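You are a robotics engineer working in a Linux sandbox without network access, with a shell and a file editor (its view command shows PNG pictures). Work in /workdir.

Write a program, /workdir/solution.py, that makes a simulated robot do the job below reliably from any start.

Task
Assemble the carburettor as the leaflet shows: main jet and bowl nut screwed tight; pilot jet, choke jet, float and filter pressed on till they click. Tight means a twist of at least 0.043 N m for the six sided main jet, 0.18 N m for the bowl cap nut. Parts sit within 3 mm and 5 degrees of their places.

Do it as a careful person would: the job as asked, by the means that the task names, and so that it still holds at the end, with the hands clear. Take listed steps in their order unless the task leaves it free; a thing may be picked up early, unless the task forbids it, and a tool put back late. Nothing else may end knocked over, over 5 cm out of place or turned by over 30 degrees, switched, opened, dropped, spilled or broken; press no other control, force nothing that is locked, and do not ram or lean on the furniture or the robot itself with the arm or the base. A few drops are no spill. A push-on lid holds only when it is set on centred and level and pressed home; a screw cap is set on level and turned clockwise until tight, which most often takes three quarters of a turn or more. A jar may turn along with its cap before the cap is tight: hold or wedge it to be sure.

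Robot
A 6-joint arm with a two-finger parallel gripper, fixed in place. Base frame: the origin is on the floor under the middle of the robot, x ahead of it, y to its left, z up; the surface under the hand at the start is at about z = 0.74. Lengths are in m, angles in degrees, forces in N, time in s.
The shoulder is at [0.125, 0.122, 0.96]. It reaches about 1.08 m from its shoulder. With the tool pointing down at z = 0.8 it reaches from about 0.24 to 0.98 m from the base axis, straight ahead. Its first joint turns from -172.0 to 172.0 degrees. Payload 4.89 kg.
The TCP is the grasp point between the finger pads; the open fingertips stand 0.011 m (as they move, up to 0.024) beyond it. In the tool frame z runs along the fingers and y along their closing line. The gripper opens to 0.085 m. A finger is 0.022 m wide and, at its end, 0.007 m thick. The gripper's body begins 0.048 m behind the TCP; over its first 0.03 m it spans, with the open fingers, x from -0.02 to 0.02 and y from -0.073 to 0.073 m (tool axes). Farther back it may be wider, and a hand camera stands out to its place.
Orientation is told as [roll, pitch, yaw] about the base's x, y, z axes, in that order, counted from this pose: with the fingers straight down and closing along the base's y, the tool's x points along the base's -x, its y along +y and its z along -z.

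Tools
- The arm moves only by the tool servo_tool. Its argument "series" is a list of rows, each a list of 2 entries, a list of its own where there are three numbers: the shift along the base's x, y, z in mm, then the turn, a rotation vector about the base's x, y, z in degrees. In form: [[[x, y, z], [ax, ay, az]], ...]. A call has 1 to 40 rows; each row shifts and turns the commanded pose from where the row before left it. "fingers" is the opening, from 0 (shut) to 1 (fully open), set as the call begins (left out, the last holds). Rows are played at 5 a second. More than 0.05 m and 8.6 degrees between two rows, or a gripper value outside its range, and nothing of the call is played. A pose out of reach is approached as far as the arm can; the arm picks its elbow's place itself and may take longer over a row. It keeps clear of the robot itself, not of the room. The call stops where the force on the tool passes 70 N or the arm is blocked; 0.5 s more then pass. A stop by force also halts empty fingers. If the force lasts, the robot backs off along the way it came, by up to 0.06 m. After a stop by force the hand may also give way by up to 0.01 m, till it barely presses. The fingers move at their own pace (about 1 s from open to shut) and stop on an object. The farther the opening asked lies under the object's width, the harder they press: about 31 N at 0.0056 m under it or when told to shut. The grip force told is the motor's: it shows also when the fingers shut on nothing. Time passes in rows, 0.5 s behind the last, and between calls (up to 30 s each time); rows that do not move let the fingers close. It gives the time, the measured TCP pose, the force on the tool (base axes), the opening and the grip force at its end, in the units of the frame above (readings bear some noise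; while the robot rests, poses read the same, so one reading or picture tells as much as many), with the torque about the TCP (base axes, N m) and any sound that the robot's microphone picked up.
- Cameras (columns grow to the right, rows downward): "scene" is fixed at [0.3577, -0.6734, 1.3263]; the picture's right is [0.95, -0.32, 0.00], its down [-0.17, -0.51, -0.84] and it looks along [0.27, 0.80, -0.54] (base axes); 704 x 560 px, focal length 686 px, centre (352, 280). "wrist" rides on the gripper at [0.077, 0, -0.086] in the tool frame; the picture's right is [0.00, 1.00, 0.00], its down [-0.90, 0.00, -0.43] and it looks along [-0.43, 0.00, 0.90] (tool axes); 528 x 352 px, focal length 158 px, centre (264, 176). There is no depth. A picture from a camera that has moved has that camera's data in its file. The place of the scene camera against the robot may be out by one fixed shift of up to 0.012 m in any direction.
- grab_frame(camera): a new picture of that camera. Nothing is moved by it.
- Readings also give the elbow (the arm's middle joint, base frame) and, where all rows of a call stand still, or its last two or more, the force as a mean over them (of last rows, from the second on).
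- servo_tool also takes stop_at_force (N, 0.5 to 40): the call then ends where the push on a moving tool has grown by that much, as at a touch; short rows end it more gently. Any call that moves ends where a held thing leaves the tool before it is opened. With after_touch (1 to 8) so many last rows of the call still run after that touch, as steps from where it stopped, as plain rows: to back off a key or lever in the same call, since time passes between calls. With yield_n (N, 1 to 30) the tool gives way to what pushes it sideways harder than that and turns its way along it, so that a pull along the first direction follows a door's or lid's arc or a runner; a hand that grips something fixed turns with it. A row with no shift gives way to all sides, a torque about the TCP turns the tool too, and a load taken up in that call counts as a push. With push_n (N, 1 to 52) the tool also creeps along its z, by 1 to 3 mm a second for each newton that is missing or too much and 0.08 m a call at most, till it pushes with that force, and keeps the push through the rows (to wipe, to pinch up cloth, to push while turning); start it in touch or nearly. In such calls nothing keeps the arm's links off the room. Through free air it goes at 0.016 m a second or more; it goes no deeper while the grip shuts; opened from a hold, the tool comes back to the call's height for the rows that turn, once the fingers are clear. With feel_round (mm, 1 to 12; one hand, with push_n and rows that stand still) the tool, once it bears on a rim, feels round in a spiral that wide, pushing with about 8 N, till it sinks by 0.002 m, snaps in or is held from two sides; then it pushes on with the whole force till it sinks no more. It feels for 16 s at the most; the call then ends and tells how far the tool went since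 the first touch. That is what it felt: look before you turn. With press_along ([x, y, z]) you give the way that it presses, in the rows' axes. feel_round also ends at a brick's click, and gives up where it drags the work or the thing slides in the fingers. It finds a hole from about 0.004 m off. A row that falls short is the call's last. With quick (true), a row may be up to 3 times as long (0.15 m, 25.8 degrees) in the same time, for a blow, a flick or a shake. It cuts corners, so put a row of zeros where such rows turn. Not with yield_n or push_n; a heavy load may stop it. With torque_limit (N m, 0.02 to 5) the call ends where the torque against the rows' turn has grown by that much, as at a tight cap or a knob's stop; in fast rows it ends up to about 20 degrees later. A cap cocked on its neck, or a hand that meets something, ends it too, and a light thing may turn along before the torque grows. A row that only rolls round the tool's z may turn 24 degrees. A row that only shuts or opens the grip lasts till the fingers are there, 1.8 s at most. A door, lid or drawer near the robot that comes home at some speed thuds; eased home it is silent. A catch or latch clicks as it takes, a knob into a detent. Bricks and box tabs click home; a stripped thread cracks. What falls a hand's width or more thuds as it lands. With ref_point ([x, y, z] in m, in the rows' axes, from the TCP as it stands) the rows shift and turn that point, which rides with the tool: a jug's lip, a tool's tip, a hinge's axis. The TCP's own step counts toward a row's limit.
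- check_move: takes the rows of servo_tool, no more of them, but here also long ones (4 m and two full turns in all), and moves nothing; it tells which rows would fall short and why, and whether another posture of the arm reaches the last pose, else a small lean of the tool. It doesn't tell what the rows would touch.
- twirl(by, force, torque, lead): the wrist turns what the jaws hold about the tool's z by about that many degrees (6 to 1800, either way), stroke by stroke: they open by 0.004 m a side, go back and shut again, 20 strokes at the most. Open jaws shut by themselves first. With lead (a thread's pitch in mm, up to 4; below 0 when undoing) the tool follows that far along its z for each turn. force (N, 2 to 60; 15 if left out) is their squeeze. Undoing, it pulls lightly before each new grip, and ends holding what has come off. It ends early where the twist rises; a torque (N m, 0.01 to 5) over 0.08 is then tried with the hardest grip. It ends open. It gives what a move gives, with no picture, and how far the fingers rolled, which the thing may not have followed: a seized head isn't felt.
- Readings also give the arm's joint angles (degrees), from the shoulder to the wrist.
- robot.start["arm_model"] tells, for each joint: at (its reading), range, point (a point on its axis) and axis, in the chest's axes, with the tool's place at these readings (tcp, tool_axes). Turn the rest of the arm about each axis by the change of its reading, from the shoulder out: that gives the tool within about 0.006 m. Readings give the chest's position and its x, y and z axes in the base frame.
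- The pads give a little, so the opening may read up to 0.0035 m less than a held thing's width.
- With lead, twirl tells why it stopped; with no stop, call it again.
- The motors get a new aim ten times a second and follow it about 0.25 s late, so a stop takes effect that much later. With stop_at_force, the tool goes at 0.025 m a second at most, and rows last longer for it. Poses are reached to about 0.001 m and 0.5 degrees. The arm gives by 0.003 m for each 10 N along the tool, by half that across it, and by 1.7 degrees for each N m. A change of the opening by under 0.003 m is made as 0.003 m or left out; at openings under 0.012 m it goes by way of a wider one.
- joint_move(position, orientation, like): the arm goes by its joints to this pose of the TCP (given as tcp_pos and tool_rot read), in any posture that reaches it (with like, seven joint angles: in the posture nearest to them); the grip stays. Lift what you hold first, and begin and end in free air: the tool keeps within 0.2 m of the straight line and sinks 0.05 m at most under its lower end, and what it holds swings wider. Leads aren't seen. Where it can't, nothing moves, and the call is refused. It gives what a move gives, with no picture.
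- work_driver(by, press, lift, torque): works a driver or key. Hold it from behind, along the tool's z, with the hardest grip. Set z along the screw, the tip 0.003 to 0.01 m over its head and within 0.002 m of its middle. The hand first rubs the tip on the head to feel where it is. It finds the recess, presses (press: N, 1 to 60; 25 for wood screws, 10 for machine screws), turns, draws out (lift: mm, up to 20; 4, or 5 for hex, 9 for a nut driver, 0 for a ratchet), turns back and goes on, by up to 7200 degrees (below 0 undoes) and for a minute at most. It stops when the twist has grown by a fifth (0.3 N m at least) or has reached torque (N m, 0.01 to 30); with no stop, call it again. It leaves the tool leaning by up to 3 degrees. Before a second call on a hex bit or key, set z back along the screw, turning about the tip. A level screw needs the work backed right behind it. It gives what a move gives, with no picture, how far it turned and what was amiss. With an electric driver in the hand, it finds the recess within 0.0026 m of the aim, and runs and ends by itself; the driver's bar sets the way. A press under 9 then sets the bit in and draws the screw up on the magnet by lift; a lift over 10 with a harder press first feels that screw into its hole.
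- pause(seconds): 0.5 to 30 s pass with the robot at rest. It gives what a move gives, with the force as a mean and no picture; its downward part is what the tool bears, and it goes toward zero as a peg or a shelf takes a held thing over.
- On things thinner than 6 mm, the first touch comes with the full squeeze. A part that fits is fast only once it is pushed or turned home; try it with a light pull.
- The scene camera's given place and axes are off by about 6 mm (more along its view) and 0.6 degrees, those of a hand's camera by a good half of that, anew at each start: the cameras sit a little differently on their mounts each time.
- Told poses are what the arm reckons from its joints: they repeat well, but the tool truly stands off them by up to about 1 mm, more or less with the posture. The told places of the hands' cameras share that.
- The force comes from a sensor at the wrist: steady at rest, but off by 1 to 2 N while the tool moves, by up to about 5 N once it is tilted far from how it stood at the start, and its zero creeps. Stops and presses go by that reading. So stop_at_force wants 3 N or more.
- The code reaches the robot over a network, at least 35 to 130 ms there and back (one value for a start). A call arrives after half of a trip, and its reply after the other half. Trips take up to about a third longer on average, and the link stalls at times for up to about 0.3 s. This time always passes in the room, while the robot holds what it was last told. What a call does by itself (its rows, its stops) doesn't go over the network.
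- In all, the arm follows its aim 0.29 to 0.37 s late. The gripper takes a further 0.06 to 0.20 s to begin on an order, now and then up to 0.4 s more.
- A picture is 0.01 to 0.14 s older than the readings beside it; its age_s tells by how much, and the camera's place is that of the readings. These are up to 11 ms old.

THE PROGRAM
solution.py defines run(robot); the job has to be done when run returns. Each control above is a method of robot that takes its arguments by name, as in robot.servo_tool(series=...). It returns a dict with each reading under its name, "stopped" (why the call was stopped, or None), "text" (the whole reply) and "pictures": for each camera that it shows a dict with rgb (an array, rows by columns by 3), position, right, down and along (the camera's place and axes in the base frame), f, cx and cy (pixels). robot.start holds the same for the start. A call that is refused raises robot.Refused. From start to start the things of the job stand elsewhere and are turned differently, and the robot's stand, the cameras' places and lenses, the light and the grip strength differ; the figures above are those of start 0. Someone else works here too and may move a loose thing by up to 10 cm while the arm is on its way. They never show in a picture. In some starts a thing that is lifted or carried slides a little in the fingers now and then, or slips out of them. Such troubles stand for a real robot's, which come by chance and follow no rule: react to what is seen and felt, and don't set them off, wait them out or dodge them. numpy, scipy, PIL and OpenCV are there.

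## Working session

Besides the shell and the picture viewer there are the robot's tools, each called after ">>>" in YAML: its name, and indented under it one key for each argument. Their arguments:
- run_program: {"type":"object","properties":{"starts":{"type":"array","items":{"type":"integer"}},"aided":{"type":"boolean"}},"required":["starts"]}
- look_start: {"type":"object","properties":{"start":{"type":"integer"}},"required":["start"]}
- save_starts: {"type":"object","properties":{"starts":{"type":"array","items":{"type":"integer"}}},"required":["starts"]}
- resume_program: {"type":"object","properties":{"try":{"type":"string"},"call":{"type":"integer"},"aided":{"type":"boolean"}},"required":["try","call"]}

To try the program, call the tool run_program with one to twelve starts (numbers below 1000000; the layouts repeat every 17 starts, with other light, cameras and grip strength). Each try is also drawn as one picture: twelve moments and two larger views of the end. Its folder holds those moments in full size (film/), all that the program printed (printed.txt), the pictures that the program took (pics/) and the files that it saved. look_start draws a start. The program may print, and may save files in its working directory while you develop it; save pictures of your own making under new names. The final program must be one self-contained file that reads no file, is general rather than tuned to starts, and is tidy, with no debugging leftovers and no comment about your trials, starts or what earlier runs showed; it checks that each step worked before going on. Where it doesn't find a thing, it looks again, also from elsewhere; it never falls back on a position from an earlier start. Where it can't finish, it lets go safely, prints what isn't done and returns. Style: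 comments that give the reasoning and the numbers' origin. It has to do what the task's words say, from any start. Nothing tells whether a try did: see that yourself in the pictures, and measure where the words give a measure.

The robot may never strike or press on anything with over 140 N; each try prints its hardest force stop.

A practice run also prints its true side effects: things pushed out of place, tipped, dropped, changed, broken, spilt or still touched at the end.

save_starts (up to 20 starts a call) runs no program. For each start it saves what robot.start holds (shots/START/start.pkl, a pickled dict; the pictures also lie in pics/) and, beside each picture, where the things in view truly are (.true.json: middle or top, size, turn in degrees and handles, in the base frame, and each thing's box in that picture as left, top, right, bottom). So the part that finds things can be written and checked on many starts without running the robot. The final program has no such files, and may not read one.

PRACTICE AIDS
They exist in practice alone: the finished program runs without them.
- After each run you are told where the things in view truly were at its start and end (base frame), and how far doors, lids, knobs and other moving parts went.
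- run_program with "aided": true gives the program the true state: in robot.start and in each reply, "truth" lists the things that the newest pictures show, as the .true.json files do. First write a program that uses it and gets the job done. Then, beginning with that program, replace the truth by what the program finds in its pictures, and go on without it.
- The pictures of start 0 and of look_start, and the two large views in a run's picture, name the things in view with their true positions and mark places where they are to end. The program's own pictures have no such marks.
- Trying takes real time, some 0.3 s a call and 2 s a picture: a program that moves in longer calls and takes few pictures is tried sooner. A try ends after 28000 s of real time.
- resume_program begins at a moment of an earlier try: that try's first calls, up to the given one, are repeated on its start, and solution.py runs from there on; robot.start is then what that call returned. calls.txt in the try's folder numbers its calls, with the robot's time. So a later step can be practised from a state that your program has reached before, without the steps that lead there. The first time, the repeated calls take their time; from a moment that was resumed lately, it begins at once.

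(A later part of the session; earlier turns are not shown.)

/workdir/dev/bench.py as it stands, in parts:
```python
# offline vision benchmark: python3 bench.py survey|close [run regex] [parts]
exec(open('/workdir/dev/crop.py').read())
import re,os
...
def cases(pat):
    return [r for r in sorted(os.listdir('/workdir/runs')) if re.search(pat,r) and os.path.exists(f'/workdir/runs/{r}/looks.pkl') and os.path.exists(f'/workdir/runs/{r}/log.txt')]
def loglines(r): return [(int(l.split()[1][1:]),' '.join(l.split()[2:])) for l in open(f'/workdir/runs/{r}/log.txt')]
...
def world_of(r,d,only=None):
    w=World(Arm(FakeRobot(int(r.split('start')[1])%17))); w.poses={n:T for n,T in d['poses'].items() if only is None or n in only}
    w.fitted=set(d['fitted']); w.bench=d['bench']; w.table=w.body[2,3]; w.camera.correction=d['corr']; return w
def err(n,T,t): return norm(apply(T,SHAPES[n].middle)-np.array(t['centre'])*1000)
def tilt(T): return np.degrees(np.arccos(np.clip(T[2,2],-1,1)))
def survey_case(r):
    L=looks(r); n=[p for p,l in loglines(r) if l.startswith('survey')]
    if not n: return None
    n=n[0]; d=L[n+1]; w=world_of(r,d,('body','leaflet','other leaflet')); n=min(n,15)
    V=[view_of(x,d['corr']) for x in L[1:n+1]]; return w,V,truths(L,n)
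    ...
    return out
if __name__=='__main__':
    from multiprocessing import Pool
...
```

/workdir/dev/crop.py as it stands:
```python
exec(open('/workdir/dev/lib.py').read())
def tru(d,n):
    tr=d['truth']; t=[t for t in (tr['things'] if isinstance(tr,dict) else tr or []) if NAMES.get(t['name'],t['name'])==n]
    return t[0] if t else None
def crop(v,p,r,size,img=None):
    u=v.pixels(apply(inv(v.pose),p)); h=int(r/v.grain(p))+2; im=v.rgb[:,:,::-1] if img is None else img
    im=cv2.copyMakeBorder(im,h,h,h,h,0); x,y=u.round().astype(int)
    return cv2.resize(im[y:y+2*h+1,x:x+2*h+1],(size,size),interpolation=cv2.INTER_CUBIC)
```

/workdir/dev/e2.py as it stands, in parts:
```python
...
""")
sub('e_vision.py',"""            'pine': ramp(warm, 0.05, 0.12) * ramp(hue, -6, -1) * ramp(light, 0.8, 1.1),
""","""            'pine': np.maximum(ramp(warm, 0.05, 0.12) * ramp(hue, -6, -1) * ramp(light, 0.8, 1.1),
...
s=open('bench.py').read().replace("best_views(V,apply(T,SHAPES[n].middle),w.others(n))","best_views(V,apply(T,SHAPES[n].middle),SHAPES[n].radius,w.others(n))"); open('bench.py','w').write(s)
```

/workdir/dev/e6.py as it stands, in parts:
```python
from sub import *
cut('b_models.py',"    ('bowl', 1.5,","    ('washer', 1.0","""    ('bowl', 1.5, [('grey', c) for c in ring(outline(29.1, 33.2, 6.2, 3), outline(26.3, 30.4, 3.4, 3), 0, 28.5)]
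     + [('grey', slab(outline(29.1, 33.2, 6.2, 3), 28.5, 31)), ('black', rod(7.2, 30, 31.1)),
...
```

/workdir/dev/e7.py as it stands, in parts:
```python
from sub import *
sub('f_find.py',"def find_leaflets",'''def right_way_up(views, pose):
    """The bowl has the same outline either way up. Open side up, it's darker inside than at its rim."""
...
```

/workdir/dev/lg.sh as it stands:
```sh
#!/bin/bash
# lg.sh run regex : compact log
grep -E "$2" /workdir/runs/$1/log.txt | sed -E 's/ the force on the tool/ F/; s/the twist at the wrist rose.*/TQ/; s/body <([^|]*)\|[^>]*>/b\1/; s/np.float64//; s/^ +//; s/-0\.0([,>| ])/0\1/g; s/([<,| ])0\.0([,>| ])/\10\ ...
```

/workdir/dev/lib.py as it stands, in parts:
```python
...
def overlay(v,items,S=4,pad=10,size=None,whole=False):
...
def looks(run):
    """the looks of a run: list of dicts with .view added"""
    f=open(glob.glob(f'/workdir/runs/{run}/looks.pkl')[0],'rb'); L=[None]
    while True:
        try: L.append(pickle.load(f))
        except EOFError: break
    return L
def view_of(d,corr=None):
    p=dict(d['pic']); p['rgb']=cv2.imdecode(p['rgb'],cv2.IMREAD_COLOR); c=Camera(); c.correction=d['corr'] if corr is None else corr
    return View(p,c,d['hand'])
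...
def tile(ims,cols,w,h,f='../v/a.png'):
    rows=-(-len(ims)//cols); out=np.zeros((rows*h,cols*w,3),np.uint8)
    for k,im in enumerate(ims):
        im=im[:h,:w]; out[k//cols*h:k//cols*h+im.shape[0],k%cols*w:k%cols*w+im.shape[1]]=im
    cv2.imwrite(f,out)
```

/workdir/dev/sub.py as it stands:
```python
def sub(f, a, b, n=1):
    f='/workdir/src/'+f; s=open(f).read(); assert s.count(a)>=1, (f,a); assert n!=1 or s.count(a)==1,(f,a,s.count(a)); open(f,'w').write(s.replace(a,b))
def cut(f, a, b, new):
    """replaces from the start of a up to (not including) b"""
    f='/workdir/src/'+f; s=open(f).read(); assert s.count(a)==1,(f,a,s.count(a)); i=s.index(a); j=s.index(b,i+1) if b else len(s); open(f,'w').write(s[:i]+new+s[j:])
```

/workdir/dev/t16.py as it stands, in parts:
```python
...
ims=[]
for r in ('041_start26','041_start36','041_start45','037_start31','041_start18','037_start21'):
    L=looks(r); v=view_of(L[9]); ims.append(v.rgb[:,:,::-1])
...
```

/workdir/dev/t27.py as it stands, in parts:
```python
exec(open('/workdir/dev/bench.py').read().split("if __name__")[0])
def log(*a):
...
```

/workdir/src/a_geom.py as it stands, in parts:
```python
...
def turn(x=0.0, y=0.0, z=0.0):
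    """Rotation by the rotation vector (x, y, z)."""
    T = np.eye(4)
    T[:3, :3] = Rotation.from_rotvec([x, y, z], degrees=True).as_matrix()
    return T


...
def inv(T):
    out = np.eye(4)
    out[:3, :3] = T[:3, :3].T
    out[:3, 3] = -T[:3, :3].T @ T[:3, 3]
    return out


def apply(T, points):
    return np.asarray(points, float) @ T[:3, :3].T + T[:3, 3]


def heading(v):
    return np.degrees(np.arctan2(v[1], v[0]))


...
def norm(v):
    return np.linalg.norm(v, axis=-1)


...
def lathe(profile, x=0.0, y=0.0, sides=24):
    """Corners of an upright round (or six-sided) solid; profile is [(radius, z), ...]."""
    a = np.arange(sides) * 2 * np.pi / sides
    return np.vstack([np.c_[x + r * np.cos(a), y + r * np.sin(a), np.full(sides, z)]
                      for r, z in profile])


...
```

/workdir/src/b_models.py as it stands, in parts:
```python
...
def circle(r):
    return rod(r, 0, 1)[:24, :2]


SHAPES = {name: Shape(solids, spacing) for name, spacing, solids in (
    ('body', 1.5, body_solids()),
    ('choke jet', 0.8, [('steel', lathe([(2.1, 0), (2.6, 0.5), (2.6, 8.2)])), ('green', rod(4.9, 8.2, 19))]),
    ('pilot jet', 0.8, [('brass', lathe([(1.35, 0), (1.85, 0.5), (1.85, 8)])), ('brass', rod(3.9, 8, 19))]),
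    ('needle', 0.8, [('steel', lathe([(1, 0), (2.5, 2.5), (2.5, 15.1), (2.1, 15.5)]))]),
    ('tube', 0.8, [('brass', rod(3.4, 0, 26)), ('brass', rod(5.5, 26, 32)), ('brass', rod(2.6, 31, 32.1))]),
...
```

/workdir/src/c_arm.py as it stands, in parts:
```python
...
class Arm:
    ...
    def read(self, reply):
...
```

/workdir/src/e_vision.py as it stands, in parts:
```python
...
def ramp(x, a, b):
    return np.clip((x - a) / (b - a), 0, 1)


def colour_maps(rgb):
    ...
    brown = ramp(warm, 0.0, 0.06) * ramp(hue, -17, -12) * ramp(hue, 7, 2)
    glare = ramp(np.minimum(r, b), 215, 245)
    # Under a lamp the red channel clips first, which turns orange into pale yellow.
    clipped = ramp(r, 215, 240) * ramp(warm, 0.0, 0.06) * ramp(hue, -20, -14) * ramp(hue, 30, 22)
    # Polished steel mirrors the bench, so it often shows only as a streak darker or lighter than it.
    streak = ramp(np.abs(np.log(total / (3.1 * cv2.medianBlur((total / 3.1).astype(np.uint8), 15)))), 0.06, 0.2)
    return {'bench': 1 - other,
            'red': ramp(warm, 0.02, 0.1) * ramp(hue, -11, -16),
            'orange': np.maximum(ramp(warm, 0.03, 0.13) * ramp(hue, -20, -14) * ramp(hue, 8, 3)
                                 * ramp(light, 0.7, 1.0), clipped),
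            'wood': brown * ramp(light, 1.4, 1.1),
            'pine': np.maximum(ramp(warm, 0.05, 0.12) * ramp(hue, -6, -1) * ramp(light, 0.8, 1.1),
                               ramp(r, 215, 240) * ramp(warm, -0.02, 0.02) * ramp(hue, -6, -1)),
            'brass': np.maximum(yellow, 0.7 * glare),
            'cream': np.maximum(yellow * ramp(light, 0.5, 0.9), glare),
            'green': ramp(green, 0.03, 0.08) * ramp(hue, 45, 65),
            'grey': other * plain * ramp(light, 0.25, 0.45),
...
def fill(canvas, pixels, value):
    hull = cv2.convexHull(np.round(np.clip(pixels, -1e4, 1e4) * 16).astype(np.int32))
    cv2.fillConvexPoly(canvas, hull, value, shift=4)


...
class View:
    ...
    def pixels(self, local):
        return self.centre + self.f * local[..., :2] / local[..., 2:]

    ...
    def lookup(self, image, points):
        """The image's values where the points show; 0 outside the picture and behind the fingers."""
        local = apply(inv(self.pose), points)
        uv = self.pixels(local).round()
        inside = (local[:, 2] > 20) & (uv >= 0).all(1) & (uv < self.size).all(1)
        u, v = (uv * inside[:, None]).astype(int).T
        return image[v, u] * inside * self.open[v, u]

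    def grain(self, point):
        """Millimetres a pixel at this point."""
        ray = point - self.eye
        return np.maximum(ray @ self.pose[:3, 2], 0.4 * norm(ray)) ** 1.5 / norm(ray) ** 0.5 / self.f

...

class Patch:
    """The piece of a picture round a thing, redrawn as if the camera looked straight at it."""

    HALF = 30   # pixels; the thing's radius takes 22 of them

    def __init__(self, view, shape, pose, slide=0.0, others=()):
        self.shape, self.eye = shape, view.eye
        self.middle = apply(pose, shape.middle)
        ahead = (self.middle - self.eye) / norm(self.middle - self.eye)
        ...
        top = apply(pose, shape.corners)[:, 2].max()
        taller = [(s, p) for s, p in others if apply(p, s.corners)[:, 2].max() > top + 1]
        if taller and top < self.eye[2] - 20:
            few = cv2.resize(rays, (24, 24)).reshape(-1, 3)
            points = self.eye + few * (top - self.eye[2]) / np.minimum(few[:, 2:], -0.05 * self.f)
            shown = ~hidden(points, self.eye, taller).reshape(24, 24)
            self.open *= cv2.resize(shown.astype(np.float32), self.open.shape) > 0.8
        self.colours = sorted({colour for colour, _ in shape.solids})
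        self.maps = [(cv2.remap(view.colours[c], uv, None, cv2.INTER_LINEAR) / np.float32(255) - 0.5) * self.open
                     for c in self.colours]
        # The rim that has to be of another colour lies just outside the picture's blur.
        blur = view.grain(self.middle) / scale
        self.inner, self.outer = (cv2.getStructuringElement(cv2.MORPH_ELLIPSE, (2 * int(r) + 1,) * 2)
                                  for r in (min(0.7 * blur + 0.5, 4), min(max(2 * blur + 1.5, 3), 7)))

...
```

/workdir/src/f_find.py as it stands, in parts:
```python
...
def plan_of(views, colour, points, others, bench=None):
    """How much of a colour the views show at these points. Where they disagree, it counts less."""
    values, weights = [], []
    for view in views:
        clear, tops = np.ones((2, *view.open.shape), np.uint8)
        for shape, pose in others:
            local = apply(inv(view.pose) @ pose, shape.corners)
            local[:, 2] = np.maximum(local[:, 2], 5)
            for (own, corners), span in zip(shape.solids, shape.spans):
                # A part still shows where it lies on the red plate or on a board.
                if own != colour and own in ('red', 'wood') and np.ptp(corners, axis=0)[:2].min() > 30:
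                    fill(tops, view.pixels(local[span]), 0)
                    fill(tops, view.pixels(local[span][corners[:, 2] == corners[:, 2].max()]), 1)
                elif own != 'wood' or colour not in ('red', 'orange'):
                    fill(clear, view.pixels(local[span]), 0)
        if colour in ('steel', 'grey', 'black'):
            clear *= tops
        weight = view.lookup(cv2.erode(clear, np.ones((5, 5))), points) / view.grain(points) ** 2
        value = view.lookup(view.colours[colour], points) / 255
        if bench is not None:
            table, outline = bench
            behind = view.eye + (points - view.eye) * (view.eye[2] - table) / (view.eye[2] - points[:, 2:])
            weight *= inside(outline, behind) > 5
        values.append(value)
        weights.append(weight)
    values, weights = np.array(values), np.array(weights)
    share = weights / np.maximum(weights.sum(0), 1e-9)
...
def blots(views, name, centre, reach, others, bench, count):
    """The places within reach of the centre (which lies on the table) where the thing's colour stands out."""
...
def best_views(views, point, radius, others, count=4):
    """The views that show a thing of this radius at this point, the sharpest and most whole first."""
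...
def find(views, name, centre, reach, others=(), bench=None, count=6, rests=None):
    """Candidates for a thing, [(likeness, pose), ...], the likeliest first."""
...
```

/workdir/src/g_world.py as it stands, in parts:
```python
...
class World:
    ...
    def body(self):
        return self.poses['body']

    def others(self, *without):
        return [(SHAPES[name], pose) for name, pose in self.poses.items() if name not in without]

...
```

>>> run_program:
  starts: [19,21,24,26,28,31,32,33]
  aided: true

```text
start 19: the program ran to its end; ended at 1388 s after 535 calls; force stops 0; side effects: none; picture: runs/042_start19/film.png
truly, at the start (base frame, m): emulsion tube middle [0.799, 0.244, 0.756], turned 70.0 degrees; bowl gasket middle [0.736, -0.092, 0.755], turned -104.0 degrees; drilled float bowl middle [0.572, -0.117, 0.756], turned -155.0 degrees; fibre washer middle [0.677, 0.214, 0.758], turned -99.0 degrees; pilot jet middle [0.855, 0.047, 0.744], turned 98.0 degrees; choke jet middle [0.662, 0.147, 0.745], turned -87.0 degrees; six sided main jet middle [0.658, -0.031, 0.744], turned -72.0 degrees; twin float middle [0.772, 0.373, 0.749], turned 65.0 degrees; bowl cap nut middle [0.646, 0.102, 0.751], turned 28.0 degrees; fuel filter middle [0.834, -0.054, 0.751], turned 135.0 degrees
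truly, at the end (base frame, m): bowl gasket middle [0.75, 0.06, 0.821], turned -90.0 degrees; drilled float bowl middle [0.75, 0.06, 0.837], turned -90.0 degrees; bowl cap nut middle [0.75, 0.06, 0.866], turned 44.0 degrees; fuel filter middle [0.776, 0.01, 0.84], turned -64.0 degrees; ribbed board middle [0.736, -0.092, 0.747], turned -104.0 degrees; carburettor leaflet middle [1.021, 0.082, 0.873], turned -76.0 degrees; peg block middle [0.79, -0.21, 0.748], turned -90.0 degrees; jet block middle [0.659, 0.262, 0.748], turned -99.0 degrees
needle: it slipped out of the fingers
needle: it slipped out of the fingers
needle: the hand has no room to take it
The carburettor is assembled.

start 21: the program ran to its end; ended at 329 s after 155 calls; force stops 0; side effects: none; picture: runs/042_start21/film.png
truly, at the start (base frame, m): float needle middle [0.463, 0.003, 0.748], turned 76.0 degrees; emulsion tube middle [0.471, 0.149, 0.756], turned -100.0 degrees; bowl gasket middle [0.557, -0.122, 0.755], turned -62.0 degrees; drilled float bowl middle [0.664, -0.09, 0.756], turned 77.0 degrees; fibre washer middle [0.642, 0.173, 0.758], turned -91.0 degrees; pilot jet middle [0.755, 0.311, 0.744], turned -99.0 degrees; choke jet middle [0.555, 0.1, 0.745], turned 41.0 degrees; six sided main jet middle [0.603, 0.319, 0.744], turned -116.0 degrees; twin float middle [0.717, 0.211, 0.749], turned -35.0 degrees; bowl cap nut middle [0.834, -0.171, 0.751], turned 145.0 degrees; fuel filter middle [0.523, -0.191, 0.751], turned 0.0 degrees; jet block middle [0.618, 0.219, 0.748], turned -91.0 degrees; carburettor leaflet middle [0.922, 0.114, 0.873], turned -92.0 degrees; ribbed board middle [0.557, -0.122, 0.747], turned -62.0 degrees
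truly, at the end (base frame, m): float needle middle [0.463, 0.003, 0.748], turned 76.0 degrees; emulsion tube middle [0.471, 0.149, 0.756], turned -100.0 degrees; bowl gasket middle [0.557, -0.122, 0.755], turned -62.0 degrees; drilled float bowl middle [0.664, -0.09, 0.756], turned 77.0 degrees; fibre washer middle [0.642, 0.173, 0.758], turned -91.0 degrees; pilot jet middle [0.629, 0.073, 0.835], turned 68.0 degrees; choke jet middle [0.629, 0.047, 0.835], turned -76.0 degrees; six sided main jet middle [0.603, 0.319, 0.744], turned -116.0 degrees; twin float middle [0.717, 0.211, 0.749], turned -35.0 degrees; bowl cap nut middle [0.834, -0.171, 0.751], turned 145.0 degrees; fuel filter middle [0.523, -0.191, 0.751], turned 0.0 degrees; peg block middle [0.69, -0.21, 0.748], turned -90.0 degrees; fifteen amp fuse middle [0.657, -0.34, 0.759], turned -90.0 degrees; ten amp fuse middle [0.603, -0.34, 0.759], turned -90.0 degrees; twenty amp fuse middle [0.657, -0.37, 0.759], turned -90.0 degrees; thirty amp fuse middle [0.603, -0.37, 0.759], turned -90.0 degrees
needle: the hand has no room to take it
needle: the hand has no room to take it
needle: the hand has no room to take it
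needle: the hand has no room to take it
needle: the hand has no room to take it
needle: the hand has no room to take it
needle: the hand has no room to take it
needle: the hand has no room to take it
needle: the hand has no room to take it
needle: the hand has no room to take it
Not fitted: needle, tube, main jet, float, gasket, bowl, washer, nut, filter

start 24: the program ran to its end; ended at 1126 s after 425 calls; force stops 0; side effects: none; picture: runs/042_start24/film.png
truly, at the start (base frame, m): emulsion tube middle [0.612, 0.034, 0.756], turned -22.0 degrees; bowl gasket middle [0.621, -0.232, 0.755], turned -109.0 degrees; drilled float bowl middle [0.764, -0.23, 0.756], turned 2.0 degrees; fibre washer middle [0.764, 0.066, 0.758], turned -64.0 degrees; pilot jet middle [0.82, 0.042, 0.744], turned 71.0 degrees; choke jet middle [0.601, -0.012, 0.745], turned -141.0 degrees; six sided main jet middle [0.841, 0.004, 0.744], turned 115.0 degrees; twin float middle [0.637, -0.136, 0.749], turned 45.0 degrees; bowl cap nut middle [0.59, -0.364, 0.751], turned -26.0 degrees; fuel filter middle [0.832, -0.099, 0.751], turned 141.0 degrees; ribbed board middle [0.621, -0.232, 0.747], turned -109.0 degrees; jet block middle [0.722, 0.096, 0.748], turned -64.0 degrees
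truly, at the end (base frame, m): bowl gasket middle [0.75, -0.09, 0.821], turned -90.0 degrees; drilled float bowl middle [0.75, -0.09, 0.837], turned 91.0 degrees; bowl cap nut middle [0.75, -0.09, 0.866], turned -31.0 degrees; fuel filter middle [0.776, -0.14, 0.84], turned -64.0 degrees; ribbed board middle [0.621, -0.232, 0.747], turned -109.0 degrees; carburettor leaflet middle [0.983, -0.014, 0.873], turned -91.0 degrees; peg block middle [0.79, -0.36, 0.748], turned -90.0 degrees; jet block middle [0.722, 0.096, 0.748], turned -64.0 degrees; fifteen amp fuse middle [0.757, -0.49, 0.759], turned -90.0 degrees; ten amp fuse middle [0.703, -0.49, 0.759], turned -90.0 degrees; slotted block middle [0.73, -0.535, 0.748], turned -90.0 degrees
The carburettor is assembled.

start 26: the program ran to its end; ended at 913 s after 378 calls; force stops 0; side effects: none; picture: runs/042_start26/film.png
truly, at the start (base frame, m): emulsion tube middle [0.52, -0.043, 0.756], turned 52.0 degrees; bowl gasket middle [0.606, -0.153, 0.755], turned -76.0 degrees; drilled float bowl middle [0.765, -0.163, 0.756], turned 115.0 degrees; fibre washer middle [0.606, 0.037, 0.758], turned -121.0 degrees; pilot jet middle [0.604, 0.208, 0.744], turned -66.0 degrees; choke jet middle [0.699, -0.188, 0.745], turned 61.0 degrees; six sided main jet middle [0.753, 0.293, 0.744], turned 84.0 degrees; twin float middle [0.604, 0.272, 0.749], turned 106.0 degrees; bowl cap nut middle [0.535, -0.135, 0.751], turned -116.0 degrees; fuel filter middle [0.69, -0.247, 0.751], turned -152.0 degrees
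truly, at the end (base frame, m): bowl gasket middle [0.7, -0.04, 0.821], turned -90.0 degrees; drilled float bowl middle [0.7, -0.04, 0.837], turned 90.0 degrees; bowl cap nut middle [0.7, -0.04, 0.866], turned -92.0 degrees; fuel filter middle [0.726, -0.09, 0.84], turned -60.0 degrees; ribbed board middle [0.606, -0.153, 0.747], turned -76.0 degrees; peg block middle [0.74, -0.31, 0.748], turned -90.0 degrees; carburettor leaflet middle [0.98, 0.015, 0.873], turned -101.0 degrees; jet block middle [0.608, 0.088, 0.748], turned -121.0 degrees
The carburettor is assembled.

start 28: the program ran to its end; ended at 1017 s after 398 calls; force stops 0; side effects: none; picture: runs/042_start28/film.png
truly, at the start (base frame, m): float needle middle [0.601, 0.15, 0.748], turned 121.0 degrees; emulsion tube middle [0.708, 0.109, 0.756], turned -74.0 degrees; bowl gasket middle [0.678, -0.147, 0.755], turned -70.0 degrees; drilled float bowl middle [0.8, -0.148, 0.756], turned 60.0 degrees; fibre washer middle [0.7, 0.169, 0.758], turned -114.0 degrees; pilot jet middle [0.656, 0.053, 0.744], turned -21.0 degrees; choke jet middle [0.646, 0.091, 0.745], turned -87.0 degrees; six sided main jet middle [0.599, -0.127, 0.744], turned -63.0 degrees; twin float middle [0.872, 0.297, 0.749], turned -161.0 degrees; bowl cap nut middle [0.583, -0.003, 0.751], turned -116.0 degrees; fuel filter middle [0.866, -0.019, 0.751], turned 71.0 degrees; ten amp fuse middle [0.703, -0.39, 0.759], turned -90.0 degrees; ribbed board middle [0.678, -0.147, 0.747], turned -70.0 degrees; thirty amp fuse middle [0.703, -0.42, 0.759], turned -90.0 degrees; fifteen amp fuse middle [0.757, -0.39, 0.759], turned -90.0 degrees; ten amp fuse middle [0.703, -0.45, 0.759], turned -90.0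 degrees
truly, at the end (base frame, m): bowl gasket middle [0.75, 0.01, 0.821], turned -90.0 degrees; drilled float bowl middle [0.75, 0.01, 0.837], turned 90.0 degrees; fibre washer middle [0.75, 0.011, 0.854], turned -115.0 degrees; bowl cap nut middle [0.75, 0.01, 0.866], turned -149.0 degrees; fuel filter middle [0.776, -0.04, 0.84], turned -96.0 degrees; ribbed board middle [0.678, -0.147, 0.747], turned -70.0 degrees; carburettor leaflet middle [1.009, -0.058, 0.873], turned -88.0 degrees; peg block middle [0.79, -0.26, 0.748], turned -90.0 degrees; jet block middle [0.696, 0.22, 0.748], turned -114.0 degrees; fifteen amp fuse middle [0.757, -0.39, 0.759], turned -90.0 degrees; ten amp fuse middle [0.703, -0.39, 0.759], turned -90.0 degrees; twenty amp fuse middle [0.757, -0.42, 0.759], turned -90.0 degrees; thirty amp fuse middle [0.703, -0.42, 0.759], turned -90.0 degrees; slotted block middle [0.73, -0.435, 0.748], turned -90.0 degrees; fifteen amp fuse middle [0.757, -0.45, 0.759], turned -90.0 degrees; ten amp fuse middle [0.703, -0.45, 0.759], turned -90.0 degrees
choke jet: it slipped out of the fingers
The carburettor is assembled.

start 31: the program ran to its end; ended at 921 s after 381 calls; force stops 0; side effects: none; picture: runs/042_start31/film.png
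truly, at the start (base frame, m): emulsion tube middle [0.699, 0.185, 0.756], turned -124.0 degrees; bowl gasket middle [0.52, -0.233, 0.755], turned -69.0 degrees; drilled float bowl middle [0.668, 0.067, 0.756], turned -66.0 degrees; fibre washer middle [0.505, -0.04, 0.758], turned -106.0 degrees; pilot jet middle [0.59, 0.084, 0.744], turned 173.0 degrees; choke jet middle [0.485, -0.139, 0.745], turned 142.0 degrees; six sided main jet middle [0.595, -0.194, 0.744], turned 79.0 degrees; twin float middle [0.558, 0.144, 0.749], turned 175.0 degrees; bowl cap nut middle [0.496, -0.371, 0.751], turned 83.0 degrees; fuel filter middle [0.611, -0.404, 0.751], turned -4.0 degrees; jet block middle [0.494, 0.011, 0.748], turned -106.0 degrees
truly, at the end (base frame, m): bowl gasket middle [0.6, -0.09, 0.821], turned -90.0 degrees; drilled float bowl middle [0.6, -0.09, 0.837], turned -90.0 degrees; bowl cap nut middle [0.6, -0.09, 0.866], turned 76.0 degrees; fuel filter middle [0.626, -0.14, 0.84], turned -93.0 degrees; carburettor leaflet middle [0.855, -0.163, 0.873], turned -81.0 degrees; ribbed board middle [0.52, -0.233, 0.747], turned -69.0 degrees; peg block middle [0.64, -0.36, 0.748], turned -90.0 degrees; jet block middle [0.494, 0.011, 0.748], turned -106.0 degrees
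pilot jet: it was moved
The carburettor is assembled.

start 32: the program ran to its end; ended at 1122 s after 459 calls; force stops 0; side effects: none; picture: runs/042_start32/film.png
truly, at the start (base frame, m): emulsion tube middle [0.508, -0.019, 0.756], turned 170.0 degrees; bowl gasket middle [0.527, -0.16, 0.755], turned -83.0 degrees; drilled float bowl middle [0.623, -0.116, 0.756], turned -62.0 degrees; fibre washer middle [0.54, 0.116, 0.758], turned -90.0 degrees; pilot jet middle [0.523, 0.041, 0.744], turned -90.0 degrees; choke jet middle [0.414, -0.022, 0.745], turned 158.0 degrees; six sided main jet middle [0.477, -0.035, 0.744], turned 174.0 degrees; twin float middle [0.659, 0.133, 0.749], turned 148.0 degrees; bowl cap nut middle [0.51, -0.339, 0.751], turned -72.0 degrees; fuel filter middle [0.706, -0.037, 0.751], turned 102.0 degrees; jet block middle [0.515, 0.161, 0.748], turned -90.0 degrees
truly, at the end (base frame, m): bowl gasket middle [0.6, 0.01, 0.821], turned -90.0 degrees; drilled float bowl middle [0.6, 0.01, 0.837], turned -90.0 degrees; bowl cap nut middle [0.6, 0.01, 0.866], turned -30.0 degrees; fuel filter middle [0.626, -0.04, 0.84], turned -60.0 degrees; ribbed board middle [0.527, -0.16, 0.747], turned -83.0 degrees; carburettor leaflet middle [0.852, 0.061, 0.873], turned -89.0 degrees; peg block middle [0.64, -0.26, 0.748], turned -90.0 degrees; jet block middle [0.515, 0.161, 0.748], turned -90.0 degrees; fifteen amp fuse middle [0.607, -0.39, 0.759], turned -90.0 degrees; ten amp fuse middle [0.553, -0.39, 0.759], turned -90.0 degrees; twenty amp fuse middle [0.607, -0.42, 0.759], turned -90.0 degrees; thirty amp fuse middle [0.553, -0.42, 0.759], turned -90.0 degrees; slotted block middle [0.58, -0.435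, 0.748], turned -90.0 degrees; fifteen amp fuse middle [0.607, -0.45, 0.759], turned -90.0 degrees; ten amp fuse middle [0.553, -0.45, 0.759], turned -90.0 degrees
main jet: the hand has no room to take it
The carburettor is assembled.

start 33: the program ran to its end; ended at 500 s after 233 calls; force stops 0; side effects: none; picture: runs/042_start33/film.png
truly, at the start (base frame, m): float needle middle [0.624, 0.286, 0.748], turned -100.0 degrees; emulsion tube middle [0.638, -0.005, 0.756], turned -116.0 degrees; bowl gasket middle [0.608, -0.194, 0.755], turned -94.0 degrees; drilled float bowl middle [0.755, -0.205, 0.756], turned 157.0 degrees; fibre washer middle [0.685, 0.112, 0.758], turned -83.0 degrees; pilot jet middle [0.805, 0.009, 0.744], turned 2.0 degrees; choke jet middle [0.75, 0.244, 0.745], turned -8.0 degrees; six sided main jet middle [0.757, 0.162, 0.744], turned 79.0 degrees; twin float middle [0.581, 0.028, 0.749], turned 76.0 degrees; bowl cap nut middle [0.575, -0.08, 0.751], turned 65.0 degrees; fuel filter middle [0.651, -0.301, 0.751], turned 62.0 degrees; jet block middle [0.655, 0.154, 0.748], turned -83.0 degrees
truly, at the end (base frame, m): float needle middle [0.624, 0.286, 0.748], turned -100.0 degrees; emulsion tube middle [0.638, -0.005, 0.756], turned -116.0 degrees; bowl gasket middle [0.608, -0.194, 0.755], turned -94.0 degrees; drilled float bowl middle [0.755, -0.205, 0.756], turned 157.0 degrees; fibre washer middle [0.685, 0.112, 0.758], turned -83.0 degrees; pilot jet middle [0.679, -0.027, 0.835], turned 87.0 degrees; choke jet middle [0.679, -0.053, 0.835], turned -74.0 degrees; six sided main jet middle [0.757, 0.162, 0.744], turned 79.0 degrees; twin float middle [0.581, 0.028, 0.749], turned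 76.0 degrees; bowl cap nut middle [0.575, -0.08, 0.751], turned 65.0 degrees; fuel filter middle [0.651, -0.301, 0.751], turned 62.0 degrees; peg block middle [0.74, -0.31, 0.748], turned -90.0 degrees; fifteen amp fuse middle [0.707, -0.44, 0.759], turned -90.0 degrees; ten amp fuse middle [0.653, -0.44, 0.759], turned -90.0 degrees; twenty amp fuse middle [0.707, -0.47, 0.759], turned -90.0 degrees; thirty amp fuse middle [0.653, -0.47, 0.759], turned -90.0 degrees
needle: the hand has no room to take it
needle: the hand has no room to take it
needle: the hand has no room to take it
needle: the hand has no room to take it
needle: the hand has no room to take it
needle: the hand has no room to take it
needle: the hand has no room to take it
needle: the hand has no room to take it
needle: the hand has no room to take it
needle: the hand has no room to take it
Not fitted: needle, tube, main jet, float, gasket, bowl, washer, nut, filter
```

```bash
cd /workdir && for s in 21 33; do dev/lg.sh 042_start$s "needle|leaning" 140 | sed -n 2,8p; grep survey runs/042_start$s/log.txt | grep -o "'needle': [^]]*]"; done; dev/lg.sh 042_start19 "needle|leaning|detour" 140 | sed -n 2,45p; dev/lg.sh 042_start32 "main jet|detour|leaning" 140 | sed -n 2,24p
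```

```text
233 p27   see needle [0.58, 0.47, 0.27, 0.19]
233 p27 plan needle <667.1,-236.0,742.7|-70.2,-68.7,-70.2> None
233 p27 TROUBLE needle the hand has no room to take it
243 p29   see needle [0.46, 0.33, 0.26, 0.19]
243 p29 plan needle <667.4,-219.7,742.7|69.3,-69.2,69.3> None
243 p29 TROUBLE needle the hand has no room to take it
252 p31   see needle [0.37, 0.26, 0.24, 0.21]
'needle': [666.0, -229.0]
274 p39   see needle [0.32, 0.21, 0.13, 0.12]
274 p39 plan needle <761.9,-282.9,743.0|71.6,-67.8,71.6> None
274 p39 TROUBLE needle the hand has no room to take it
287 p41   see needle [0.36, 0.22, 0.22, 0.21]
298 p45   see needle [0.6, 0.47, 0.27, 0.24]
298 p45 plan needle <717.1,-335.4,743.0|-69.1,-69.4,-69.1> None
298 p45 TROUBLE needle the hand has no room to take it
'needle': [761.0, -286.0]
210 p27   see needle [0.37, 0.14, 0.06, 0.06]
225 p31   see needle [0.5, 0.32, 0.11, 0.11]
225 p31 plan needle <829.1,286.4,740.7|0,0,-0.1> ((2.3), 0)
231 p32 last look needle 0.60 TRUE -0.1,-0.4,-0.4 tilt 0
239 p32 grip needle 4.70 30.90
241 p32 TROUBLE needle it slipped out of the fingers
241 p33 SLIP needle <79.1,225.8,20.4|-0.3,0,14.7> TRUE 0,-0.2,-20.8 tilt 0
255 p37   see needle [0.44, 0.3, 0.18, 0.13]
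255 p37 plan needle <828.6,285.9,740.7|0,0,-0.5> ((2.3), 0)
263 p38 last look needle 0.40 TRUE 0.4,0.1,-0.4 tilt 0
273 p38 grip needle 4.70 30.80
276 p39 TROUBLE needle it slipped out of the fingers
276 p40 SLIP needle <75.5,213.8,59.1|-0.2,0,-15.1> TRUE 2.6,5.8,-64.5 tilt 90
290 p44   see needle [0.58, 0.56, 0.33, 0.32]
290 p44 plan needle <829.9,273.2,743.2|-66.1,-71.3,-66.1> None
290 p44 detour <813.7,293.6,743.2|-46.7,-80.9,-46.7>
324 p45 last look needle 0.32 TRUE -1.3,-1.0,-0.2 tilt 90
333 p45 grip needle 4.70 31.10
343 p46 laid needle -0.11
354 p48   see needle [0.4, 0.37, 0.27, 0.25]
372 p52   see needle [0.41, 0.38, 0.32, 0.31]
380 p54   see needle [0.21, 0.2, 0.13, 0.12]
388 p56   see needle [0.21, 0.2, 0.19, 0.19]
408 p60   see needle [0.4, 0.38, 0.32, 0.23]
418 p62 plan needle <807.5,307.8,743.2|89.8,-53.2,89.8> None
418 p62 detour <754.0,173.4,743.2|-46.7,-80.9,-46.7>
454 p63 last look needle 0.25 TRUE -1.3,-1.0,-0.2 tilt 90
463 p63 grip needle 4.70 30.90
478 p64 laid needle 0.20
490 p66   see needle [0.56, 0.5, 0.3, 0.27]
490 p66 plan needle <745.7,186.7,743.2|92.3,-50.9,92.3> None
490 p66 detour <774.0,173.5,743.2|-46.7,-80.9,-46.7>
524 p67 last look needle 0.56 TRUE -0.8,-0.2,-1.2 tilt 90
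535 p67 grip needle 4.70 31.30
549 p68 laid needle -0.21
561 p70   see needle [0.5, 0.46, 0.33, 0.22]
561 p70 plan needle <775.8,174.6,743.2|-48.8,-80.1,-48.8> None
561 p70 detour <770.2,180.2,740.7|0,0.0,165.0>
598 p71 last look needle 0.46 TRUE -1.3,-0.5,-0.2 tilt 90
607 p71 grip needle 4.70 30.60
621 p72 laid needle 0.47
624 p72 TROUBLE needle the hand has no room to take it
633 p74   see needle [0.5, 0.31, 0.2, 0.18]
633 p74 plan needle <769.1,181.6,740.7|0,0,-0.2> ((2.3), 0)
332 p37   see main jet [0.67, 0.54, 0.51, 0.49]
332 p37 plan main jet <470.6,-34.0,744.2|124.0,-6.9,124.0> None
332 p37 detour <484.9,-27.0,744.2|23.5,-87.8,23.5>
352 p38 last look main jet 0.62 TRUE 0.2,-0.3,-0.2 tilt 90
360 p38 grip main jet 10.30 43.20
373 p39 laid main jet 0.14
384 p41   see main jet [0.66, 0.56, 0.55, 0.55]
384 p41 plan main jet <483.9,-26.7,744.2|23.9,-87.7,23.9> None
384 p41 detour <484.9,-27.0,744.2|23.5,-87.8,23.5>
405 p42 last look main jet 0.65 TRUE 0.5,-0.1,-0.2 tilt 90
411 p42 grip main jet 10.30 43.60
420 p43 laid main jet -0.06
431 p45   see main jet [0.67, 0.55, 0.54, 0.54]
431 p45 plan main jet <484.4,-27.3,744.2|23.4,-87.8,23.4> None
431 p45 detour <484.9,-27.0,744.2|23.5,-87.8,23.5>
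451 p46 last look main jet 0.68 TRUE 1.1,-0.5,-0.2 tilt 90
461 p46 grip main jet 10.30 43.80
471 p47 laid main jet 0.04
482 p49   see main jet [0.65, 0.54, 0.54, 0.54]
482 p49 plan main jet <484.8,-27.4,744.2|23.1,-87.8,23.1> None
482 p49 detour <484.9,-27.0,744.2|23.5,-87.8,23.5>
503 p50 last look main jet 0.66 TRUE 0.7,-0.5,-0.2 tilt 90
512 p50 grip main jet 10.30 43.60
```

```bash
cd /workdir/dev && ../dev/lg.sh 042_start19 "needle" 140 | sed -n 45,52p; for s in 21 33; do grep survey ../runs/042_start$s/log.txt | grep -o "'peg block': [^]]*]"; done; cat > t28.py <<'E'
exec(open('/workdir/dev/crop.py').read())
L=looks('042_start19'); ims=[]
for p in (26,27,36,37,43,44,45,47,48,51,52,59,60,65,66,67,69,70,73,74):
    t=tru(L[p],'needle')
    if t:
        v=view_of(L[p]); c=np.array(t['centre'])*1000; im=crop(v,c,13,150); ims.append(im)
        u=v.pixels(apply(inv(v.pose),np.array([c,c+10*turn(z=t['yaw'])[:3,0]]))); d=(u[1]-u[0])/norm(u[1]-u[0])
        cv2.putText(im,'%d t%d %.1f'%(p,t['tilt'],v.grain(c)),(2,12),0,.4,(255,255,255))
        if t['tilt']>45: cv2.circle(im,tuple((75+66*d).astype(int)),3,(0,0,255),-1)
tile(ims,10,150,150)
E
python3 t28.py
```

```text
662 p77 offer needle 0.00 0 <-0.4,-0.1,4.0|0.3,0.3,0.2> -0.4,-0.6,0.1 None
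677 p77 feel needle 0.44  F
678 p77 done needle
'peg block': [690.0, -211.0]
'peg block': [740.0, -310.0]
```

View /workdir/v/a.png

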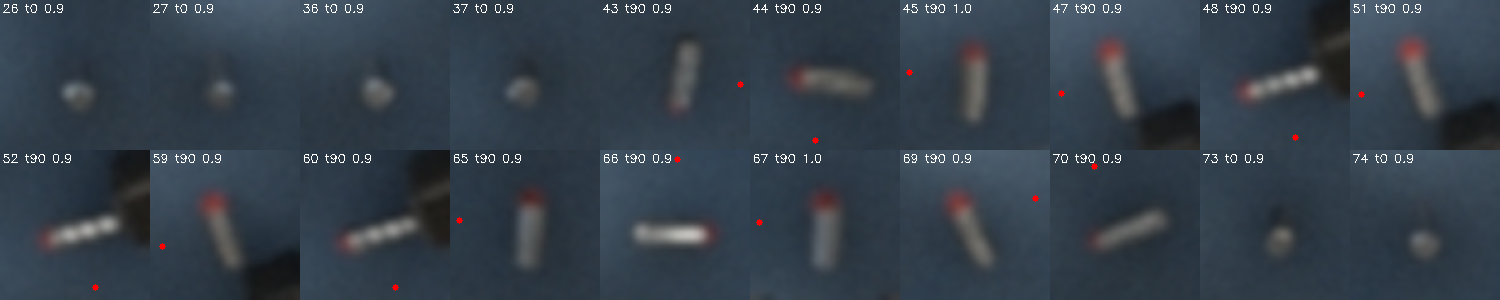

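```bash
cd /workdir/dev && cat > e9.py <<'E'
from sub import *
sub('b_models.py',"[('steel', lathe([(1, 0), (2.5, 2.5), (2.5, 15.1), (2.1, 15.5)]))]","[('pink', lathe([(1, 0), (2.2, 3)])), ('steel', lathe([(2.5, 3), (2.5, 15.1), (2.1, 15.5)]))]")
sub('e_vision.py',"""            'orange': np.maximum(""","""            'pink': ramp((r - g) / total, -0.025, 0.025),   # a red speck, blurred into the bench
            'orange': np.maximum(""")
cut('f_find.py',"        clear, tops = np.ones","        value = view.lookup(view.colours[colour]","""        weight = view.lookup(unclaimed(view, colour, others), points) / view.grain(points) ** 2
""")
sub('e_vision.py',"class Patch:",'''def unclaimed(view, colour, others):
    """The pixels where none of the other things could be taken for this colour, or hides it."""
    clear, tops = np.ones((2, *view.open.shape), np.uint8)
    for shape, pose in others:
        local = apply(inv(view.pose) @ pose, shape.corners)
        local[:, 2] = np.maximum(local[:, 2], 5)
        pixels = view.pixels(local)
        for (own, corners), span in zip(shape.solids, shape.spans):
            # A part still shows where it lies on the red plate or a board. Their shaded sides look grey.
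            if own != colour and own in ('red', 'wood') and np.ptp(corners, axis=0)[:2].min() > 30:
                fill(tops, pixels[span], int(colour not in ('steel', 'grey', 'black')))
                fill(tops, pixels[span][corners[:, 2] == corners[:, 2].max()], 1)
            elif own != 'wood' or colour not in ('red', 'orange'):
                fill(clear, pixels[span], 0)
    return cv2.erode(clear * tops, np.ones((5, 5)))


class Patch:''')
sub('e_vision.py',"""        self.maps = [(cv2.remap(view.colours[c], uv, None, cv2.INTER_LINEAR) / np.float32(255) - 0.5) * self.open
                     for c in self.colours]
""","""        maps = [view.colours[c] for c in self.colours]
        # Any dark corner of another thing would pass for the needle.
        if shape is SHAPES['needle']:
            near = [(s, p) for s, p in others if norm(apply(p, s.middle) - self.middle) < s.radius + 60]
            maps = maps * unclaimed(view, 'steel', near)
        self.maps = [(cv2.remap(m, uv, None, cv2.INTER_LINEAR) / np.float32(255) - 0.5) * self.open for m in maps]
""")
E
python3 e9.py; cat > t29.py <<'E'
exec(open('/workdir/dev/bench.py').read().split("if __name__")[0])
n='needle'; sh=SHAPES[n]
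def one(r):
    c=survey_case(r); w,V,th=c; L=looks(r); w.poses=dict(L[[p for p,l in loglines(r) if l.startswith('survey')][0]+1]['poses']); w.poses.pop(n,None); o=w.others(); out=''
    if n not in th: return r+' no truth'
    F=find(V,n,w.body[:3,3],480,o,w.bench,10,2)
    t=[s for s,T in F if err(n,T,th[n])<5 and tilt(T)<10]; f=[s for s,T in F if err(n,T,th[n])>12 and tilt(T)<10]; g=[s for s,T in F if err(n,T,th[n])>12 and tilt(T)>10]
    return '%s %.2f/%.2f/%.2f'%(r[1:].replace('start',''),*[max(x+[0]) for x in (t,f,g)])
from multiprocessing import Pool
with Pool(2) as P: print('; '.join(P.map(one,cases('^0(37|41|42_start(21|33))'))))
L=looks('042_start19')
for p in (44,48,52,60,66,70):
    d=L[p]; w=world_of('042_start19',d); V=[view_of(L[p-1]),view_of(d)]; w.poses.pop(n,None); t=tru(d,n)
    F=find(V,n,np.r_[np.array(t['centre'][:2])*1000,w.table],20,w.others(),w.bench,3); print(p,t['yaw'],[(round(float(s),2),int(tilt(T)),int(heading(T[:3,2])),round(float(err(n,T,t)),1)) for s,T in F[:3]])
E
export OMP_NUM_THREADS=1 OPENBLAS_NUM_THREADS=1; python3 t29.py; python3 bench.py close '^0(37|41)' needle
```

```text
37_19 0.58/0.39/0.35; 37_21 0.49/0.20/0.48; 37_23 0.71/0.27/0.55; 37_24 0.54/0.23/0.54; 37_25 0.41/0.28/0.37; 37_26 0.55/0.28/0.34; 37_28 0.00/0.39/0.55; 37_29 0.62/0.36/0.47; 37_31 0.42/0.27/0.45; 37_32 0.48/0.21/0.55; 37_33 0.00/0.21/0.43; 37_34 0.74/0.30/0.41; 41_18 0.58/0.16/0.72; 41_20 0.60/0.31/0.54; 41_26 0.54/0.27/0.30; 41_30 0.51/0.17/0.43; 41_35 0.62/0.20/0.48; 41_36 0.41/0.19/0.28; 41_45 0.44/0.29/0.37; 41_47 0.70/0.17/0.29; 41_50 0.56/0.22/0.31; 41_63 0.58/0.20/0.48; 42_21 0.00/0.24/0.55; 42_33 0.00/0.26/0.48
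44 2.0 [(0.58, 90, 90, 1.6), (0.48, 90, -89, 1.3), (0.32, 0, 124, 7.4)]
48 30.0 [(0.49, 89, 117, 1.6), (0.49, 89, 118, 1.3), (0.37, 90, -61, 1.7)]
52 30.0 [(0.5, 90, 119, 0.8), (0.35, 89, -62, 1.3), (0.31, 0, 163, 5.5)]
60 30.0 [(0.48, 89, 117, 1.6), (0.37, 90, -61, 1.5), (0.31, 0, 177, 5.5)]
66 -150.0 [(0.58, 89, -60, 1.8), (0.41, 89, 118, 2.7), (0.27, 180, 24, 6.7)]
70 -150.0 [(0.55, 90, 118, 1.1), (0.36, 90, -58, 1.6), (0.33, 0, 165, 5.6)]
needle 20 score min/10%/med 0.39 0.46 0.61 err med 1.1 | 37_24/p27 s0.39 e1.3 t0/0 41_35/p21 s0.43 e1.1 t0/0
```

```bash
cd /workdir/dev && cat > t30.py <<'E'
exec(open('/workdir/dev/bench.py').read().split("if __name__")[0])
n='needle'; sh=SHAPES[n]; ims=[]
for r in ('041_start18','037_start23','042_start21','042_start33','037_start28'):
    c=survey_case(r); w,V,th=c; L=looks(r); w.poses=dict(L[[p for p,l in loglines(r) if l.startswith('survey')][0]+1]['poses']); w.poses.pop(n,None); o=w.others()
    c=np.array(th[n]['centre'])*1000; B=blots(V,n,w.body[:3,3],480,o,w.bench,60); print(r,len(B),[k for k,b in enumerate(B) if norm((b-c)[:2])<8],[tuple(apply(inv(w.body),b)[:2].astype(int).tolist()) for b in B[:8]])
    F=find(V,n,w.body[:3,3],480,o,w.bench,10,2); seen=[]
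    for s,T in F:
        m=apply(T,sh.middle)
        if all(norm(m-x)>10 for x in seen) and len(seen)<4 and norm(m-c)>10:
            seen.append(m); v=best_views(V,m,8,o)[0]; im=overlay(v,[(sh,T)],size=150,pad=12); cv2.putText(im,'%.2f'%s,(2,12),0,.4,(255,255,255)); ims.append(im)
tile(ims,10,150,150)
E
python3 t30.py
```

```text
041_start18 60 [9] [(-138, -234), (-163, 59), (21, -294), (41, -294), (62, -291), (64, -280), (-28, -214), (-35, 247)]Traceback (most recent call last):
  File "/workdir/dev/t30.py", line 10, in <module>
    seen.append(m); v=best_views(V,m,8,o)[0]; im=overlay(v,[(sh,T)],size=150,pad=12); cv2.putText(im,'%.2f'%s,(2,12),0,.4,(255,255,255)); ims.append(im)
                      ~~~~~~~~~~~~~~~~~~~^^^
IndexError: list index out of range
```

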